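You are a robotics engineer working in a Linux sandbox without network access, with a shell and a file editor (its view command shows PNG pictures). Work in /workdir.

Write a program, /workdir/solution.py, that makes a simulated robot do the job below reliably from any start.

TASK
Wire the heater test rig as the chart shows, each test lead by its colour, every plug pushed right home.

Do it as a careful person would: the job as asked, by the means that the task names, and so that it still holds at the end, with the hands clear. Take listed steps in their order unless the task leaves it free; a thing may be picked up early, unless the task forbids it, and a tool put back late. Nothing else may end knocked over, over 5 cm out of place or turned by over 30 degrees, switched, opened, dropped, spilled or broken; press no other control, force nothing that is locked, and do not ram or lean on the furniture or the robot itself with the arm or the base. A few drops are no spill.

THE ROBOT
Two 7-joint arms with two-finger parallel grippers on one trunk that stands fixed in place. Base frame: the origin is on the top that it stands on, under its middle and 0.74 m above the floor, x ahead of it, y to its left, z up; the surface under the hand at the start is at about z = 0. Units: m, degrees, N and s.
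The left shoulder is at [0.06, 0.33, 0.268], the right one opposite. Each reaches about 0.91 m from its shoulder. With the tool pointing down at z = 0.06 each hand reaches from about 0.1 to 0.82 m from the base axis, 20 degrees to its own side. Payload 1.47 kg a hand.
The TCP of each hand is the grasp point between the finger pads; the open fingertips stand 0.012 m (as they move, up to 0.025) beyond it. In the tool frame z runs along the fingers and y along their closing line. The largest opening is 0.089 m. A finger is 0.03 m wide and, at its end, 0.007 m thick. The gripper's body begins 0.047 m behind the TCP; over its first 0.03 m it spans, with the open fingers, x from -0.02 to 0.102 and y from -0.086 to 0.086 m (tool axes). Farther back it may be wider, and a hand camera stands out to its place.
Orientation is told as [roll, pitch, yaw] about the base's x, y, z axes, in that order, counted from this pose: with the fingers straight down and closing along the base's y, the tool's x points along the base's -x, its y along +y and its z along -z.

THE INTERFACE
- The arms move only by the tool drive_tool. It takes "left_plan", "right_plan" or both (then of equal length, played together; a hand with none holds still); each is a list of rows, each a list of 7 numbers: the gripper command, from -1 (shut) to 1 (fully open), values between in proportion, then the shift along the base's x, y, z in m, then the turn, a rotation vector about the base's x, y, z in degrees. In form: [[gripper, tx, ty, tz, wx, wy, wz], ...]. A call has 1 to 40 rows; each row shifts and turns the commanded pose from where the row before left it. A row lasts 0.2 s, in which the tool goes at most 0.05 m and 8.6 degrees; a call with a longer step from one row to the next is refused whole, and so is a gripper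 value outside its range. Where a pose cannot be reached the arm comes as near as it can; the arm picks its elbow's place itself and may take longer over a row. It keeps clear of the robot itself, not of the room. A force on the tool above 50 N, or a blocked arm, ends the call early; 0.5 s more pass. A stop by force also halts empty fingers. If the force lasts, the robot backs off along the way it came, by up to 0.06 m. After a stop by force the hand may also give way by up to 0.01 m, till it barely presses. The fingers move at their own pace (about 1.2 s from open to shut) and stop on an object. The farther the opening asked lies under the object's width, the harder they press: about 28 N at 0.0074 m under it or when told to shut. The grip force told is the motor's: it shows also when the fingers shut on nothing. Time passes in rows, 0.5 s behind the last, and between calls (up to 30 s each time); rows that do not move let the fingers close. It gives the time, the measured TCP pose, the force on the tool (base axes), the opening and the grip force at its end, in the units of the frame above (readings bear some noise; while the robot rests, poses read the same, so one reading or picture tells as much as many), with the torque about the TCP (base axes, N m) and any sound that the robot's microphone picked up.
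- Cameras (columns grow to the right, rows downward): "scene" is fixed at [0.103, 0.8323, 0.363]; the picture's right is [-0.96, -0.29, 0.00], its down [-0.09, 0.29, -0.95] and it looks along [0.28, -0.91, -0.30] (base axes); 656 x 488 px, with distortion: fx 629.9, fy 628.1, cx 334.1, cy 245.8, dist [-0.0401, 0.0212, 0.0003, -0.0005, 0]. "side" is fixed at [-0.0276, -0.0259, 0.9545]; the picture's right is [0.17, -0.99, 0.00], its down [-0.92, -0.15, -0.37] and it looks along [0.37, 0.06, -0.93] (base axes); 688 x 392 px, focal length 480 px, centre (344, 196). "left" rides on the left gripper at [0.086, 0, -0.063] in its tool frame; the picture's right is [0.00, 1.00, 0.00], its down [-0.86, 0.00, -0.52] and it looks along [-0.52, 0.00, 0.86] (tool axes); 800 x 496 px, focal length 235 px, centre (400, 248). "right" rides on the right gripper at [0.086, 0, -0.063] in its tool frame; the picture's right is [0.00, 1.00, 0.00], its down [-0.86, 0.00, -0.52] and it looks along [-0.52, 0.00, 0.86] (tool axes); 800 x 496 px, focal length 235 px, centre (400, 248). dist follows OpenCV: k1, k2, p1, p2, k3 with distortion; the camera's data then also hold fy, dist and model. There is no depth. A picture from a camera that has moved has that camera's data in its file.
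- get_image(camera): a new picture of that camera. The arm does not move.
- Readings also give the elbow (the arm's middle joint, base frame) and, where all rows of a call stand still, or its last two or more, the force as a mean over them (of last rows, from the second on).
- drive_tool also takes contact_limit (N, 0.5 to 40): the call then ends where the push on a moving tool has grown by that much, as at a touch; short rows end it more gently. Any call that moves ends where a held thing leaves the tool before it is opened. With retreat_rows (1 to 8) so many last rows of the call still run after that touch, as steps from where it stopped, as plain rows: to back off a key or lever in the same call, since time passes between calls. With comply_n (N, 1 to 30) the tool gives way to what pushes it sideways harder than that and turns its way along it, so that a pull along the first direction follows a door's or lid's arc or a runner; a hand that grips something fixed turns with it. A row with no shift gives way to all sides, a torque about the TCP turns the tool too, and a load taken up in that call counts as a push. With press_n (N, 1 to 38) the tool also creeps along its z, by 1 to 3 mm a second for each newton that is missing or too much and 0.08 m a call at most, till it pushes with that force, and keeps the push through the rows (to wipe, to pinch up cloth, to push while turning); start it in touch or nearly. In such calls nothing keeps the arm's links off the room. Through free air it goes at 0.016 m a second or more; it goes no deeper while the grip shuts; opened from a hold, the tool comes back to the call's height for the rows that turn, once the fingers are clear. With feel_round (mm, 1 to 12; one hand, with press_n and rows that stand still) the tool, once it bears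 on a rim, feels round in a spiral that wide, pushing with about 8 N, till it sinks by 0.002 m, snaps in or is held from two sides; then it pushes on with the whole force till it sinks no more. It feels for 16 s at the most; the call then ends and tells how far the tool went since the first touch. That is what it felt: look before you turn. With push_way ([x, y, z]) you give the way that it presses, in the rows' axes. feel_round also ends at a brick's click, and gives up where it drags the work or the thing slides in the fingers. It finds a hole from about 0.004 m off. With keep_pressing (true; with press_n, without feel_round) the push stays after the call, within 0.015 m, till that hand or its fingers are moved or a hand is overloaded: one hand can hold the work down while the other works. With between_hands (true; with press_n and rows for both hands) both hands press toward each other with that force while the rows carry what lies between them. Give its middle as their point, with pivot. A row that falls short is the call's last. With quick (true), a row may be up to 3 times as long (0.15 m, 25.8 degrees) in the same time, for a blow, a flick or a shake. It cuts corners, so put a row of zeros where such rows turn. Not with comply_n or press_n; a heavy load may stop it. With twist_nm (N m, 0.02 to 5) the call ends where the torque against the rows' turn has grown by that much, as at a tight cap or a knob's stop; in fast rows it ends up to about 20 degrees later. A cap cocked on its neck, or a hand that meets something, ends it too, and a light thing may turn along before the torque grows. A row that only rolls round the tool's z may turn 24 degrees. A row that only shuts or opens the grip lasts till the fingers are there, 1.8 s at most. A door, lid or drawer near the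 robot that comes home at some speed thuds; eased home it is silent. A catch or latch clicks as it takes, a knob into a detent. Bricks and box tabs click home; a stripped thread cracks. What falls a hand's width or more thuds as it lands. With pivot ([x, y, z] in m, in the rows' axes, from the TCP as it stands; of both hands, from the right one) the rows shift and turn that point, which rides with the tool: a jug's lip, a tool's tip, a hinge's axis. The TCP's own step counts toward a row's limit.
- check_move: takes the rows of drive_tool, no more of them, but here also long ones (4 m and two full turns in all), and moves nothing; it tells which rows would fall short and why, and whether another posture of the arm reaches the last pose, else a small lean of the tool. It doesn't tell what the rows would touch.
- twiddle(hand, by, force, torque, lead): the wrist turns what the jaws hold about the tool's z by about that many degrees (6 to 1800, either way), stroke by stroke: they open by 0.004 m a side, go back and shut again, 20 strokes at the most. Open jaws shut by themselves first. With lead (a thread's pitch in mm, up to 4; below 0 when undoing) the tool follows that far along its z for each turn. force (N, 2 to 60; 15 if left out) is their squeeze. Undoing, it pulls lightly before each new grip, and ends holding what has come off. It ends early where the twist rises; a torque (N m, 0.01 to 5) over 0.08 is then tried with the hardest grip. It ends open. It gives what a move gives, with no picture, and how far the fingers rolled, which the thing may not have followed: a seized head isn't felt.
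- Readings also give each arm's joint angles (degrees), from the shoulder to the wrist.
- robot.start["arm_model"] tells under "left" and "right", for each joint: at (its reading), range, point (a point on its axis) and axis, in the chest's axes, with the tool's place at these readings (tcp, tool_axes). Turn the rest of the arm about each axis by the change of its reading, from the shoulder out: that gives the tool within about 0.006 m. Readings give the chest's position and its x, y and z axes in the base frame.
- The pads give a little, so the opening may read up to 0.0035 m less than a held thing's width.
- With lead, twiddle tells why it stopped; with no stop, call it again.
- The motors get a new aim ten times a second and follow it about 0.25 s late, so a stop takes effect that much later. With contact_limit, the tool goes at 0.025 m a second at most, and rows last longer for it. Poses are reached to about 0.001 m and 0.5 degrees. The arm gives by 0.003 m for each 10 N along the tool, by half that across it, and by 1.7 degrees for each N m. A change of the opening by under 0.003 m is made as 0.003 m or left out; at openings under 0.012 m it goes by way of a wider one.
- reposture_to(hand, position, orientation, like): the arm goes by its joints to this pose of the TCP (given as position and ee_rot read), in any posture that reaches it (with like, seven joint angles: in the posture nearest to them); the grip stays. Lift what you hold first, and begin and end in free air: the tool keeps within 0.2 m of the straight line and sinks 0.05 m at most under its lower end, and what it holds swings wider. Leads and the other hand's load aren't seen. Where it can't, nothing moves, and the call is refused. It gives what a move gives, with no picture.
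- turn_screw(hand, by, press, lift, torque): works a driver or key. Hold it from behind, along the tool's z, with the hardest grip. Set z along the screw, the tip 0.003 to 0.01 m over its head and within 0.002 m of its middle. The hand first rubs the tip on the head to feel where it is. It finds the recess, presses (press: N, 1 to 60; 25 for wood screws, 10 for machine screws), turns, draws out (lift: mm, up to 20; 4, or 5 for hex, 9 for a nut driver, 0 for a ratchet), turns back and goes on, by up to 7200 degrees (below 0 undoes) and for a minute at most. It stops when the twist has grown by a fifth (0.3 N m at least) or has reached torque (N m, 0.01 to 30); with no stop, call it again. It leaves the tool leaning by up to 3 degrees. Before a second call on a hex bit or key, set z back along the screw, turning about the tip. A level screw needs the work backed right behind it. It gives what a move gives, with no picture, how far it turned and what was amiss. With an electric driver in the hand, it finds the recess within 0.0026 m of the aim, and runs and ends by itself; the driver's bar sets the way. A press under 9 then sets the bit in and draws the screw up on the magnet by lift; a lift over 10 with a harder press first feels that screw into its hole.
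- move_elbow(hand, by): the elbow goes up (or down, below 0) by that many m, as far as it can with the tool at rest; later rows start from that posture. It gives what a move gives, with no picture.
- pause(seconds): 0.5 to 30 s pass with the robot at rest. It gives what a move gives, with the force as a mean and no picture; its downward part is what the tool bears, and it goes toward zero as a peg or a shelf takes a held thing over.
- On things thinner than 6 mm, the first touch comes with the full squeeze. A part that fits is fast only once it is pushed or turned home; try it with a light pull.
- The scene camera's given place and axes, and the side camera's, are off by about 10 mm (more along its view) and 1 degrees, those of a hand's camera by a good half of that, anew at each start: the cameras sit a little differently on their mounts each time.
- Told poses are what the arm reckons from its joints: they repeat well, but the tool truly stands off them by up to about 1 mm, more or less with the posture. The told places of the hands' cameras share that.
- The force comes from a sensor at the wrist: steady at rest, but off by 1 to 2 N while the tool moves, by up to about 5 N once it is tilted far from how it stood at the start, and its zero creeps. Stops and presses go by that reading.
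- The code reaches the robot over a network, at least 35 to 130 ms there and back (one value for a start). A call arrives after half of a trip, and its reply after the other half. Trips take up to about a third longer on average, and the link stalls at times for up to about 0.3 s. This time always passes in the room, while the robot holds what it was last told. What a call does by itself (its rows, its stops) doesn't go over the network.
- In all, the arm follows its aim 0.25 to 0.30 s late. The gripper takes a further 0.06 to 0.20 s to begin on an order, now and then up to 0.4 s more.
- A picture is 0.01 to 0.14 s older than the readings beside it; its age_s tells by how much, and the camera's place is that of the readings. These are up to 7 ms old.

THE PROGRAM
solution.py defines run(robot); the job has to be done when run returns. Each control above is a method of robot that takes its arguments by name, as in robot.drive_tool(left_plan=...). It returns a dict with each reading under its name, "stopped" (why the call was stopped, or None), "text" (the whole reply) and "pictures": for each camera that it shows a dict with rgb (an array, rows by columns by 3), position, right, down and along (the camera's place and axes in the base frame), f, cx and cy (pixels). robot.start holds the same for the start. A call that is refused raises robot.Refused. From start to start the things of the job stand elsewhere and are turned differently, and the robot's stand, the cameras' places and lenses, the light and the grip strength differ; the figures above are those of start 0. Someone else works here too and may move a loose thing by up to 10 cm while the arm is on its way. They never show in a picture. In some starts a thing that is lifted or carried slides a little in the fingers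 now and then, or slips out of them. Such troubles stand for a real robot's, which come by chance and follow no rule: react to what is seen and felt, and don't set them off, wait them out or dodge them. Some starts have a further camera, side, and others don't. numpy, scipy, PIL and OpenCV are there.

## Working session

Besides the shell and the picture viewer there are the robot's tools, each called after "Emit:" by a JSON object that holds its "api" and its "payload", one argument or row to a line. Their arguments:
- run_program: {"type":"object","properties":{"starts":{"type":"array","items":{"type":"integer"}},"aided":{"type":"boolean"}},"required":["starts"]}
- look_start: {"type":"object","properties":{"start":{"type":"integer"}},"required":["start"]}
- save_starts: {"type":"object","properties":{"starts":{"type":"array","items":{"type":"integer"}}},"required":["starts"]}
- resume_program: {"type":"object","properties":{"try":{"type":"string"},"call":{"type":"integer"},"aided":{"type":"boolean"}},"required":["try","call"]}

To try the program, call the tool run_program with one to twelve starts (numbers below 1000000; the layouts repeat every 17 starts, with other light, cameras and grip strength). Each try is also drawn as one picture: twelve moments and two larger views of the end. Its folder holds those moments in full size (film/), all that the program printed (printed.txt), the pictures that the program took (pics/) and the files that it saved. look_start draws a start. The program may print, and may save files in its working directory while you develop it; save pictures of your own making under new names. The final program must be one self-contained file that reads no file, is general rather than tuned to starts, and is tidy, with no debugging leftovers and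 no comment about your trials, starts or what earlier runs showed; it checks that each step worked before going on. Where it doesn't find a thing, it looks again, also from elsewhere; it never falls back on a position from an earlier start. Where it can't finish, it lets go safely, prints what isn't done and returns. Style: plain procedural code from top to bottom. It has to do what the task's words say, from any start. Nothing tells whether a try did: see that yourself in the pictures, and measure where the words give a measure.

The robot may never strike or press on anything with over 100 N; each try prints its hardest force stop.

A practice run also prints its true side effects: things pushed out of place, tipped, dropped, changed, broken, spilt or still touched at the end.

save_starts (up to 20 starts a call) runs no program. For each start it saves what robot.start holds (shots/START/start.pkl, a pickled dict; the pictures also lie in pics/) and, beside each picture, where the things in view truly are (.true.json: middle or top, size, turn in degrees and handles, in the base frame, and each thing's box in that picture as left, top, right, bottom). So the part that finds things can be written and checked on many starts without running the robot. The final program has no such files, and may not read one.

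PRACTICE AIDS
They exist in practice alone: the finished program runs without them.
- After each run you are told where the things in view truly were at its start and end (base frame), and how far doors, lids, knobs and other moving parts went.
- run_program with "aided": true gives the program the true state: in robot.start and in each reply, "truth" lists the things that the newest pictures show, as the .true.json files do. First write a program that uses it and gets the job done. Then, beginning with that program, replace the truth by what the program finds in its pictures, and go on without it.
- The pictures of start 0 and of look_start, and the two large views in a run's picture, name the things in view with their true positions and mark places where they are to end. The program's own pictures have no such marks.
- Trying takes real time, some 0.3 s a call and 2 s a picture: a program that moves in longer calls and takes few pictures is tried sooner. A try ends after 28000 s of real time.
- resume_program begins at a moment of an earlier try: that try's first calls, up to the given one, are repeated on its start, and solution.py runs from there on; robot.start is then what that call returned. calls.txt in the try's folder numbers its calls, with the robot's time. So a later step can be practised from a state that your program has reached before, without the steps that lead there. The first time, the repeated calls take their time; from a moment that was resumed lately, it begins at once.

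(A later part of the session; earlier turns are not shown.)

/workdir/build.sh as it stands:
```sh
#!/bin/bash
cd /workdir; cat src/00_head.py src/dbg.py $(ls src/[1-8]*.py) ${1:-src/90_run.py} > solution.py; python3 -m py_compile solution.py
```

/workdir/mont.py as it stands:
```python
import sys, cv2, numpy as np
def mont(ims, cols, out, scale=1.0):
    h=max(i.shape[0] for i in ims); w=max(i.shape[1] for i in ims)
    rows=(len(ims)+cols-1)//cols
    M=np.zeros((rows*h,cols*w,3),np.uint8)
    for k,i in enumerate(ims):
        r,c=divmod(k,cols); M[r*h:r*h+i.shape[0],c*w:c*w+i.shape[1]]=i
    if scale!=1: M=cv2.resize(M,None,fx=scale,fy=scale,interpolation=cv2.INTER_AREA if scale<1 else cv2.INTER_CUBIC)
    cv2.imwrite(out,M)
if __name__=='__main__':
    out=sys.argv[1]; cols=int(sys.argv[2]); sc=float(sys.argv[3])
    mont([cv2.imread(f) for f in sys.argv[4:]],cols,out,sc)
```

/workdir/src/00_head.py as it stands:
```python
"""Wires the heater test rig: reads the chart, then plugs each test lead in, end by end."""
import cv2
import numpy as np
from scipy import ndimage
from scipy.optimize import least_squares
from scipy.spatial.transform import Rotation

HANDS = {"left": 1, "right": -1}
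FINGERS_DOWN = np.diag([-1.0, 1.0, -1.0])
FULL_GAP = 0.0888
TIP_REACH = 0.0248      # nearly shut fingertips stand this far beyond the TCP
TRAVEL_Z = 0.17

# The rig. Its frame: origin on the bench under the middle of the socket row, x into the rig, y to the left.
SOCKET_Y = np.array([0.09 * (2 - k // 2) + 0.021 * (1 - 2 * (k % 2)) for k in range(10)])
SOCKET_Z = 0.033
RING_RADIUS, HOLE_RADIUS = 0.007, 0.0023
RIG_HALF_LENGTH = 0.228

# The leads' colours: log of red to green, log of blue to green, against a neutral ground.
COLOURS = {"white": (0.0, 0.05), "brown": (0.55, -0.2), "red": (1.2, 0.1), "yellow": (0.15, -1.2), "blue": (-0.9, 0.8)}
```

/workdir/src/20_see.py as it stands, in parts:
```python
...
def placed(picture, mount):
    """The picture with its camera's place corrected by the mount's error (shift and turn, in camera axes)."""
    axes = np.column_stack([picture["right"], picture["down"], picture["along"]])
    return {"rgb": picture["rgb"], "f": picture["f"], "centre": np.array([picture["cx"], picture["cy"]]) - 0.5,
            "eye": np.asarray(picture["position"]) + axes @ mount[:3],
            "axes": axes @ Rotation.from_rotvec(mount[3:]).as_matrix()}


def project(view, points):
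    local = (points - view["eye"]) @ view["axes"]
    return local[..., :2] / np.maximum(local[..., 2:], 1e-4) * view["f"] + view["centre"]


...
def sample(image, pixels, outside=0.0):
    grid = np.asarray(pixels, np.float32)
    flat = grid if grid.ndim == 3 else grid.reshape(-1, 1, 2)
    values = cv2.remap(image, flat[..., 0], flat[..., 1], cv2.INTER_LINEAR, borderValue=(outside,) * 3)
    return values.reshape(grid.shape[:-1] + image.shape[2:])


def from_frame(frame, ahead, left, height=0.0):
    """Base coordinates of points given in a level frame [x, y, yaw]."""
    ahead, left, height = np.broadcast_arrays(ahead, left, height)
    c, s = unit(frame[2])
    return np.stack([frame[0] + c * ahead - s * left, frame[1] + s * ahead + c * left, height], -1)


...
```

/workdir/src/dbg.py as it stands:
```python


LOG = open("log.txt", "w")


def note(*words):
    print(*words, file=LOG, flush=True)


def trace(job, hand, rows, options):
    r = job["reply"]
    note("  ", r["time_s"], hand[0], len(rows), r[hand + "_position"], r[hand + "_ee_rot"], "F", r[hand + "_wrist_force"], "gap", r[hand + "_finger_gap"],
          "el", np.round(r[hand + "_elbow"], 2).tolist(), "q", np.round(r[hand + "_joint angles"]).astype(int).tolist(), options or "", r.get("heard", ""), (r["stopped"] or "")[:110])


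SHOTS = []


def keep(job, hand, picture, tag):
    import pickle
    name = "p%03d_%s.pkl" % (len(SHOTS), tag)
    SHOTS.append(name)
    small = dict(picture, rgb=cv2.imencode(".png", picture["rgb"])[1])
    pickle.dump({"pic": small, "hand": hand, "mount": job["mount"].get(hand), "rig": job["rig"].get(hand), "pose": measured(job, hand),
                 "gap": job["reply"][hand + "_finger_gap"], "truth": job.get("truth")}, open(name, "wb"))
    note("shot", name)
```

Emit:
{"api": "run_program", "payload": {
  "starts": [0,1,7,10,11,15,16,8,6],
  "aided": true
}}

```text
start 0: the program ran to its end; ended at 70 s after 68 calls; force stops 0; side effects: none; picture: runs/006_start0/film.png
truly, at the start (base frame, m): white test lead middle [0.363, 0.032, 0.003]; white banana plug middle [0.395, 0.219, 0.006], turned 13.0 degrees; white banana plug middle [0.329, -0.154, 0.006], turned 112.0 degrees; brown test lead middle [0.318, 0.034, 0.003]; brown banana plug middle [0.344, 0.221, 0.006], turned 145.0 degrees; brown banana plug middle [0.295, -0.154, 0.006], turned 10.0 degrees; blue test lead middle [0.328, -0.048, 0.003]; blue banana plug middle [0.353, 0.139, 0.006], turned 41.0 degrees; blue banana plug middle [0.302, -0.236, 0.006], turned 131.0 degrees; yellow test lead middle [0.287, 0.14, 0.003]; yellow banana plug middle [0.323, 0.325, 0.006], turned 147.0 degrees; yellow banana plug middle [0.253, -0.046, 0.006], turned 15.0 degrees; red test lead middle [0.178, 0.103, 0.003]; red banana plug middle [0.215, 0.289, 0.006], turned 12.0 degrees; red banana plug middle [0.139, -0.082, 0.006], turned 137.0 degrees; wiring chart middle [0.608, -0.022, 0.133], turned -96.0 degrees
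truly, at the end (base frame, m): white test lead middle [0.363, 0.032, 0.003]; white banana plug middle [0.395, 0.219, 0.006], turned 13.0 degrees; white banana plug middle [0.329, -0.154, 0.006], turned 112.0 degrees; brown test lead middle [0.318, 0.034, 0.003]; brown banana plug middle [0.344, 0.221, 0.006], turned 145.0 degrees; brown banana plug middle [0.295, -0.154, 0.006], turned 10.0 degrees; blue test lead middle [0.328, -0.048, 0.003]; blue banana plug middle [0.353, 0.139, 0.006], turned 41.0 degrees; blue banana plug middle [0.302, -0.236, 0.006], turned 131.0 degrees; yellow test lead middle [0.287, 0.14, 0.003]; yellow banana plug middle [0.323, 0.325, 0.006], turned 147.0 degrees; yellow banana plug middle [0.253, -0.046, 0.006], turned 15.0 degrees; red test lead middle [0.178, 0.103, 0.003]; red banana plug middle [0.215, 0.289, 0.006], turned 12.0 degrees; red banana plug middle [0.139, -0.082, 0.006], turned 137.0 degrees
left True [ 0.4045  0.0148 -6.9277] True
right True [ 0.4039  0.0141 -7.38  ] True

start 1: the program ran to its end; ended at 69 s after 58 calls; force stops 0; side effects: none; picture: runs/006_start1/film.png
truly, at the start (base frame, m): white test lead middle [0.326, -0.192, 0.003]; white banana plug middle [0.351, -0.005, 0.006], turned 15.0 degrees; white banana plug middle [0.3, -0.379, 0.006], turned 114.0 degrees; brown test lead middle [0.309, -0.086, 0.003]; brown banana plug middle [0.344, 0.099, 0.006], turned 139.0 degrees; brown banana plug middle [0.275, -0.272, 0.006], turned 9.0 degrees; blue test lead middle [0.245, -0.234, 0.003]; blue banana plug middle [0.281, -0.049, 0.006], turned 30.0 degrees; blue banana plug middle [0.208, -0.42, 0.006], turned 134.0 degrees; yellow test lead middle [0.212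, -0.045, 0.003]; yellow banana plug middle [0.201, 0.143, 0.006], turned 149.0 degrees; yellow banana plug middle [0.223, -0.234, 0.006], turned 9.0 degrees; red test lead middle [0.19, -0.046, 0.004]; red banana plug middle [0.247, 0.134, 0.006], turned 164.0 degrees; red banana plug middle [0.152, -0.23, 0.006], turned -5.0 degrees; wiring chart middle [0.594, -0.192, 0.133], turned -98.0 degrees
truly, at the end (base frame, m): white test lead middle [0.326, -0.192, 0.003]; white banana plug middle [0.351, -0.005, 0.006], turned 15.0 degrees; white banana plug middle [0.3, -0.379, 0.006], turned 114.0 degrees; brown test lead middle [0.309, -0.086, 0.003]; brown banana plug middle [0.344, 0.099, 0.006], turned 139.0 degrees; brown banana plug middle [0.275, -0.272, 0.006], turned 9.0 degrees; blue test lead middle [0.245, -0.234, 0.003]; blue banana plug middle [0.281, -0.049, 0.006], turned 30.0 degrees; blue banana plug middle [0.208, -0.42, 0.006], turned 134.0 degrees; yellow test lead middle [0.212, -0.045, 0.003]; yellow banana plug middle [0.201, 0.143, 0.006], turned 149.0 degrees; yellow banana plug middle [0.223, -0.234, 0.006], turned 9.0 degrees; red test lead middle [0.19, -0.046, 0.004]; red banana plug middle [0.247, 0.134, 0.006], turned 164.0 degrees; red banana plug middle [0.152, -0.23, 0.006], turned -5.0 degrees
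left True [ 0.388  -0.1641 -7.7291] True
right True [ 0.3874 -0.1643 -7.694 ] True

start 7: the program ran to its end; ended at 67 s after 64 calls; force stops 0; side effects: none; picture: runs/006_start7/film.png
truly, at the start (base frame, m): white test lead middle [0.365, -0.03, 0.003]; white banana plug middle [0.411, 0.153, 0.006], turned 9.0 degrees; white banana plug middle [0.317, -0.213, 0.006], turned 108.0 degrees; brown test lead middle [0.332, -0.017, 0.003]; brown banana plug middle [0.375, 0.167, 0.006], turned 134.0 degrees; brown banana plug middle [0.287, -0.201, 0.006], turned 12.0 degrees; blue test lead middle [0.284, -0.086, 0.003]; blue banana plug middle [0.3, 0.1, 0.006], turned 133.0 degrees; blue banana plug middle [0.233, -0.268, 0.006], turned 115.0 degrees; yellow test lead middle [0.232, 0.099, 0.003]; yellow banana plug middle [0.259, 0.286, 0.006], turned 150.0 degrees; yellow banana plug middle [0.207, -0.088, 0.006], turned 17.0 degrees; red test lead middle [0.166, -0.029, 0.003]; red banana plug middle [0.223, 0.151, 0.006], turned 6.0 degrees; red banana plug middle [0.109, -0.209, 0.006], turned 131.0 degrees; wiring chart middle [0.611, -0.054, 0.133], turned -102.0 degrees
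truly, at the end (base frame, m): white test lead middle [0.365, -0.03, 0.003]; white banana plug middle [0.411, 0.153, 0.006], turned 9.0 degrees; white banana plug middle [0.317, -0.213, 0.006], turned 108.0 degrees; brown test lead middle [0.332, -0.017, 0.003]; brown banana plug middle [0.375, 0.167, 0.006], turned 134.0 degrees; brown banana plug middle [0.287, -0.201, 0.006], turned 12.0 degrees; blue test lead middle [0.284, -0.086, 0.003]; blue banana plug middle [0.3, 0.1, 0.006], turned 133.0 degrees; blue banana plug middle [0.233, -0.268, 0.006], turned 115.0 degrees; yellow test lead middle [0.232, 0.099, 0.003]; yellow banana plug middle [0.259, 0.286, 0.006], turned 150.0 degrees; yellow banana plug middle [0.207, -0.088, 0.006], turned 17.0 degrees; red test lead middle [0.166, -0.029, 0.003]; red banana plug middle [0.223, 0.151, 0.006], turned 6.0 degrees; red banana plug middle [0.109, -0.209, 0.006], turned 131.0 degrees
left True [ 4.05800e-01 -1.12000e-02 -1.21504e+01] True
right True [ 4.07500e-01 -1.03000e-02 -1.19748e+01] True

start 10: the program ran to its end; ended at 67 s after 66 calls; force stops 0; side effects: none; picture: runs/006_start10/film.png
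truly, at the start (base frame, m): white test lead middle [0.334, -0.008, 0.003]; white banana plug middle [0.384, 0.174, 0.006], turned 17.0 degrees; white banana plug middle [0.284, -0.191, 0.006], turned 72.0 degrees; brown test lead middle [0.282, -0.049, 0.003]; brown banana plug middle [0.355, 0.125, 0.006], turned 81.0 degrees; brown banana plug middle [0.228, -0.229, 0.006], turned 13.0 degrees; blue test lead middle [0.295, 0.063, 0.003]; blue banana plug middle [0.351, 0.244, 0.006], turned 40.0 degrees; blue banana plug middle [0.238, -0.117, 0.006], turned 108.0 degrees; yellow test lead middle [0.214, -0.029, 0.003]; yellow banana plug middle [0.267, 0.152, 0.006], turned 141.0 degrees; yellow banana plug middle [0.162, -0.211, 0.006], turned 9.0 degrees; red test lead middle [0.231, 0.094, 0.003]; red banana plug middle [0.297, 0.271, 0.006], turned 3.0 degrees; red banana plug middle [0.164, -0.082, 0.006], turned 128.0 degrees; scrap tray middle [0.472, 0.368, 0.013], turned -104.0 degrees
truly, at the end (base frame, m): white test lead middle [0.334, -0.008, 0.003]; white banana plug middle [0.384, 0.174, 0.006], turned 17.0 degrees; white banana plug middle [0.284, -0.191, 0.006], turned 72.0 degrees; brown test lead middle [0.282, -0.049, 0.003]; brown banana plug middle [0.355, 0.125, 0.006], turned 81.0 degrees; brown banana plug middle [0.228, -0.229, 0.006], turned 13.0 degrees; blue test lead middle [0.295, 0.063, 0.003]; blue banana plug middle [0.351, 0.244, 0.006], turned 40.0 degrees; blue banana plug middle [0.238, -0.117, 0.006], turned 108.0 degrees; yellow test lead middle [0.214, -0.029, 0.003]; yellow banana plug middle [0.267, 0.152, 0.006], turned 141.0 degrees; yellow banana plug middle [0.162, -0.211, 0.006], turned 9.0 degrees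; red test lead middle [0.231, 0.094, 0.003]; red banana plug middle [0.297, 0.271, 0.006], turned 3.0 degrees; red banana plug middle [0.164, -0.082, 0.006], turned 128.0 degrees
left True [ 3.86300e-01  1.23000e-02 -1.44003e+01] True
right True [ 3.86500e-01  1.24000e-02 -1.43831e+01] True

start 11: the program ran to its end; ended at 67 s after 66 calls; force stops 0; side effects: none; picture: runs/006_start11/film.png
truly, at the start (base frame, m): white test lead middle [0.343, 0.036, 0.003]; white banana plug middle [0.346, 0.225, 0.006], turned 22.0 degrees; white banana plug middle [0.339, -0.153, 0.006], turned 121.0 degrees; brown test lead middle [0.299, 0.055, 0.003]; brown banana plug middle [0.299, 0.245, 0.006], turned 140.0 degrees; brown banana plug middle [0.302, -0.134, 0.006], turned 47.0 degrees; blue test lead middle [0.309, 0.156, 0.003]; blue banana plug middle [0.307, 0.345, 0.006], turned 61.0 degrees; blue banana plug middle [0.308, -0.033, 0.006], turned 137.0 degrees; yellow test lead middle [0.254, 0.038, 0.003]; yellow banana plug middle [0.245, 0.226, 0.006], turned 161.0 degrees; yellow banana plug middle [0.265, -0.151, 0.006], turned 28.0 degrees; red test lead middle [0.163, 0.111, 0.003]; red banana plug middle [0.147, 0.299, 0.006], turned 28.0 degrees; red banana plug middle [0.177, -0.078, 0.006], turned 153.0 degrees; wiring chart middle [0.589, 0.038, 0.133], turned -92.0 degrees
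truly, at the end (base frame, m): white test lead middle [0.343, 0.036, 0.003]; white banana plug middle [0.346, 0.225, 0.006], turned 22.0 degrees; white banana plug middle [0.339, -0.153, 0.006], turned 121.0 degrees; brown test lead middle [0.299, 0.055, 0.003]; brown banana plug middle [0.299, 0.245, 0.006], turned 140.0 degrees; brown banana plug middle [0.302, -0.134, 0.006], turned 47.0 degrees; blue test lead middle [0.309, 0.156, 0.003]; blue banana plug middle [0.307, 0.345, 0.006], turned 61.0 degrees; blue banana plug middle [0.308, -0.033, 0.006], turned 137.0 degrees; yellow test lead middle [0.254, 0.038, 0.003]; yellow banana plug middle [0.245, 0.226, 0.006], turned 161.0 degrees; yellow banana plug middle [0.265, -0.151, 0.006], turned 28.0 degrees; red test lead middle [0.163, 0.111, 0.003]; red banana plug middle [0.147, 0.299, 0.006], turned 28.0 degrees; red banana plug middle [0.177, -0.078, 0.006], turned 153.0 degrees
left True [ 0.3796  0.0464 -2.1874] True
right True [ 0.381   0.0461 -2.5357] True

start 15: the program ran to its end; ended at 102 s after 80 calls; force stops 0; side effects: none; picture: runs/006_start15/film.png
truly, at the start (base frame, m): white test lead middle [0.472, -0.319, 0.003]; white banana plug middle [0.383, -0.153, 0.006], turned 51.0 degrees; white banana plug middle [0.561, -0.486, 0.006], turned 150.0 degrees; brown test lead middle [0.359, -0.225, 0.003]; brown banana plug middle [0.271, -0.057, 0.006], turned 178.0 degrees; brown banana plug middle [0.448, -0.392, 0.006], turned 48.0 degrees; blue test lead middle [0.425, -0.399, 0.003]; blue banana plug middle [0.325, -0.239, 0.006], turned 71.0 degrees; blue banana plug middle [0.528, -0.557, 0.006], turned 159.0 degrees; yellow test lead middle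 [0.316, -0.254, 0.003]; yellow banana plug middle [0.223, -0.09, 0.006], turned -178.0 degrees; yellow banana plug middle [0.412, -0.418, 0.006], turned 64.0 degrees; red test lead middle [0.379, -0.467, 0.003]; red banana plug middle [0.276, -0.309, 0.006], turned 56.0 degrees; red banana plug middle [0.482, -0.626, 0.006], turned -179.0 degrees; knurled nut middle [0.14, 0.097, 0.091], turned -59.0 degrees
truly, at the end (base frame, m): white test lead middle [0.472, -0.319, 0.003]; white banana plug middle [0.383, -0.153, 0.006], turned 51.0 degrees; white banana plug middle [0.561, -0.486, 0.006], turned 150.0 degrees; brown test lead middle [0.359, -0.225, 0.003]; brown banana plug middle [0.271, -0.057, 0.006], turned 178.0 degrees; brown banana plug middle [0.448, -0.392, 0.006], turned 48.0 degrees; blue test lead middle [0.425, -0.399, 0.003]; blue banana plug middle [0.325, -0.239, 0.006], turned 71.0 degrees; blue banana plug middle [0.528, -0.557, 0.006], turned 159.0 degrees; yellow test lead middle [0.316, -0.254, 0.003]; yellow banana plug middle [0.223, -0.09, 0.006], turned -178.0 degrees; yellow banana plug middle [0.412, -0.418, 0.006], turned 64.0 degrees; red test lead middle [0.379, -0.467, 0.003]; red banana plug middle [0.276, -0.309, 0.006], turned 56.0 degrees; red banana plug middle [0.482, -0.626, 0.006], turned -179.0 degrees
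left True [ 0.4786 -0.2559 31.0971] False
right True [ 0.4788 -0.2547 31.0905] True

start 16: the program ran to its end; ended at 71 s after 66 calls; force stops 0; side effects: none; picture: runs/006_start16/film.png
truly, at the start (base frame, m): white test lead middle [0.361, 0.062, 0.003]; white banana plug middle [0.365, 0.251, 0.006], turned 22.0 degrees; white banana plug middle [0.357, -0.127, 0.006], turned 121.0 degrees; brown test lead middle [0.328, 0.077, 0.003]; brown banana plug middle [0.333, 0.266, 0.006], turned 148.0 degrees; brown banana plug middle [0.324, -0.112, 0.006], turned 18.0 degrees; blue test lead middle [0.395, -0.073, 0.003]; blue banana plug middle [0.379, 0.115, 0.006], turned 51.0 degrees; blue banana plug middle [0.409, -0.262, 0.006], turned 152.0 degrees; yellow test lead middle [0.255, 0.124, 0.003]; yellow banana plug middle [0.255, 0.313, 0.006], turned 158.0 degrees; yellow banana plug middle [0.257, -0.065, 0.006], turned 26.0 degrees; red test lead middle [0.172, 0.065, 0.003]; red banana plug middle [0.203, 0.251, 0.006], turned 14.0 degrees; red banana plug middle [0.139, -0.121, 0.006], turned 139.0 degrees; wiring chart middle [0.617, 0.064, 0.133], turned -90.0 degrees
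truly, at the end (base frame, m): white test lead middle [0.361, 0.062, 0.003]; white banana plug middle [0.365, 0.251, 0.006], turned 22.0 degrees; white banana plug middle [0.357, -0.127, 0.006], turned 121.0 degrees; brown test lead middle [0.328, 0.077, 0.003]; brown banana plug middle [0.333, 0.266, 0.006], turned 148.0 degrees; brown banana plug middle [0.324, -0.112, 0.006], turned 18.0 degrees; blue test lead middle [0.395, -0.073, 0.003]; blue banana plug middle [0.379, 0.115, 0.006], turned 51.0 degrees; blue banana plug middle [0.409, -0.262, 0.006], turned 152.0 degrees; yellow test lead middle [0.255, 0.124, 0.003]; yellow banana plug middle [0.255, 0.313, 0.006], turned 158.0 degrees; yellow banana plug middle [0.257, -0.065, 0.006], turned 26.0 degrees; red test lead middle [0.172, 0.065, 0.003]; red banana plug middle [0.203, 0.251, 0.006], turned 14.0 degrees; red banana plug middle [0.139, -0.121, 0.006], turned 139.0 degrees
left True [ 0.4104  0.0412 -0.7178] True
right True [ 0.4093  0.0407 -0.7379] True

start 8: the program ran to its end; ended at 64 s after 55 calls; force stops 0; side effects: none; picture: runs/006_start8/film.png
truly, at the start (base frame, m): white test lead middle [0.269, -0.18, 0.003]; white banana plug middle [0.298, 0.007, 0.006], turned 126.0 degrees; white banana plug middle [0.232, -0.365, 0.006], turned 171.0 degrees; brown test lead middle [0.231, -0.138, 0.003]; brown banana plug middle [0.263, 0.048, 0.006], turned -6.0 degrees; brown banana plug middle [0.202, -0.325, 0.006], turned 30.0 degrees; blue test lead middle [0.191, -0.156, 0.003]; blue banana plug middle [0.23, 0.029, 0.006], turned 36.0 degrees; blue banana plug middle [0.151, -0.341, 0.006], turned 127.0 degrees; yellow test lead middle [0.169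, 0.038, 0.003]; yellow banana plug middle [0.183, 0.227, 0.006], turned 153.0 degrees; yellow banana plug middle [0.156, -0.15, 0.006], turned 21.0 degrees; red test lead middle [0.257, -0.04, 0.003]; red banana plug middle [0.271, 0.147, 0.006], turned 1.0 degrees; red banana plug middle [0.259, -0.227, 0.01], turned 174.0 degrees; wiring chart middle [0.523, -0.131, 0.133], turned -100.0 degrees
truly, at the end (base frame, m): white test lead middle [0.269, -0.18, 0.003]; white banana plug middle [0.298, 0.007, 0.006], turned 126.0 degrees; white banana plug middle [0.232, -0.365, 0.006], turned 171.0 degrees; brown test lead middle [0.231, -0.138, 0.003]; brown banana plug middle [0.263, 0.048, 0.006], turned -6.0 degrees; brown banana plug middle [0.202, -0.325, 0.006], turned 30.0 degrees; blue test lead middle [0.191, -0.156, 0.003]; blue banana plug middle [0.23, 0.029, 0.006], turned 36.0 degrees; blue banana plug middle [0.151, -0.341, 0.006], turned 127.0 degrees; yellow test lead middle [0.169, 0.038, 0.003]; yellow banana plug middle [0.183, 0.227, 0.006], turned 153.0 degrees; yellow banana plug middle [0.156, -0.15, 0.006], turned 21.0 degrees; red test lead middle [0.257, -0.04, 0.003]; red banana plug middle [0.271, 0.147, 0.006], turned 1.0 degrees; red banana plug middle [0.259, -0.227, 0.01], turned 174.0 degrees
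left True [  0.318   -0.0945 -10.0064] True
right True [ 0.3177 -0.0952 -9.9246] True

start 6: the program ran to its end; ended at 63 s after 60 calls; force stops 0; side effects: none; picture: runs/006_start6/film.png
truly, at the start (base frame, m): white test lead middle [0.33, -0.069, 0.003]; white banana plug middle [0.369, 0.115, 0.006], turned 1.0 degrees; white banana plug middle [0.313, -0.257, 0.006], turned 132.0 degrees; brown test lead middle [0.285, -0.135, 0.003]; brown banana plug middle [0.317, 0.051, 0.006], turned 154.0 degrees; brown banana plug middle [0.26, -0.322, 0.006], turned 22.0 degrees; blue test lead middle [0.234, -0.163, 0.003]; blue banana plug middle [0.276, 0.021, 0.006], turned 35.0 degrees; blue banana plug middle [0.189, -0.347, 0.006], turned 125.0 degrees; yellow test lead middle [0.242, 0.06, 0.003]; yellow banana plug middle [0.279, 0.246, 0.006], turned 147.0 degrees; yellow banana plug middle [0.207, -0.125, 0.006], turned 14.0 degrees; red test lead middle [0.134, -0.007, 0.003]; red banana plug middle [0.207, 0.168, 0.006], turned 0.0 degrees; red banana plug middle [0.059, -0.18, 0.006], turned 126.0 degrees; wiring chart middle [0.571, -0.117, 0.133], turned -104.0 degrees
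truly, at the end (base frame, m): white test lead middle [0.33, -0.069, 0.003]; white banana plug middle [0.369, 0.115, 0.006], turned 1.0 degrees; white banana plug middle [0.313, -0.257, 0.006], turned 132.0 degrees; brown test lead middle [0.285, -0.135, 0.003]; brown banana plug middle [0.317, 0.051, 0.006], turned 154.0 degrees; brown banana plug middle [0.26, -0.322, 0.006], turned 22.0 degrees; blue test lead middle [0.234, -0.163, 0.003]; blue banana plug middle [0.276, 0.021, 0.006], turned 35.0 degrees; blue banana plug middle [0.189, -0.347, 0.006], turned 125.0 degrees; yellow test lead middle [0.242, 0.06, 0.003]; yellow banana plug middle [0.279, 0.246, 0.006], turned 147.0 degrees; yellow banana plug middle [0.207, -0.125, 0.006], turned 14.0 degrees; red test lead middle [0.134, -0.007, 0.003]; red banana plug middle [0.207, 0.168, 0.006], turned 0.0 degrees; red banana plug middle [0.059, -0.18, 0.006], turned 126.0 degrees
left True [  0.3686  -0.0671 -13.4875] True
right True [  0.3688  -0.0671 -13.5791] True
```

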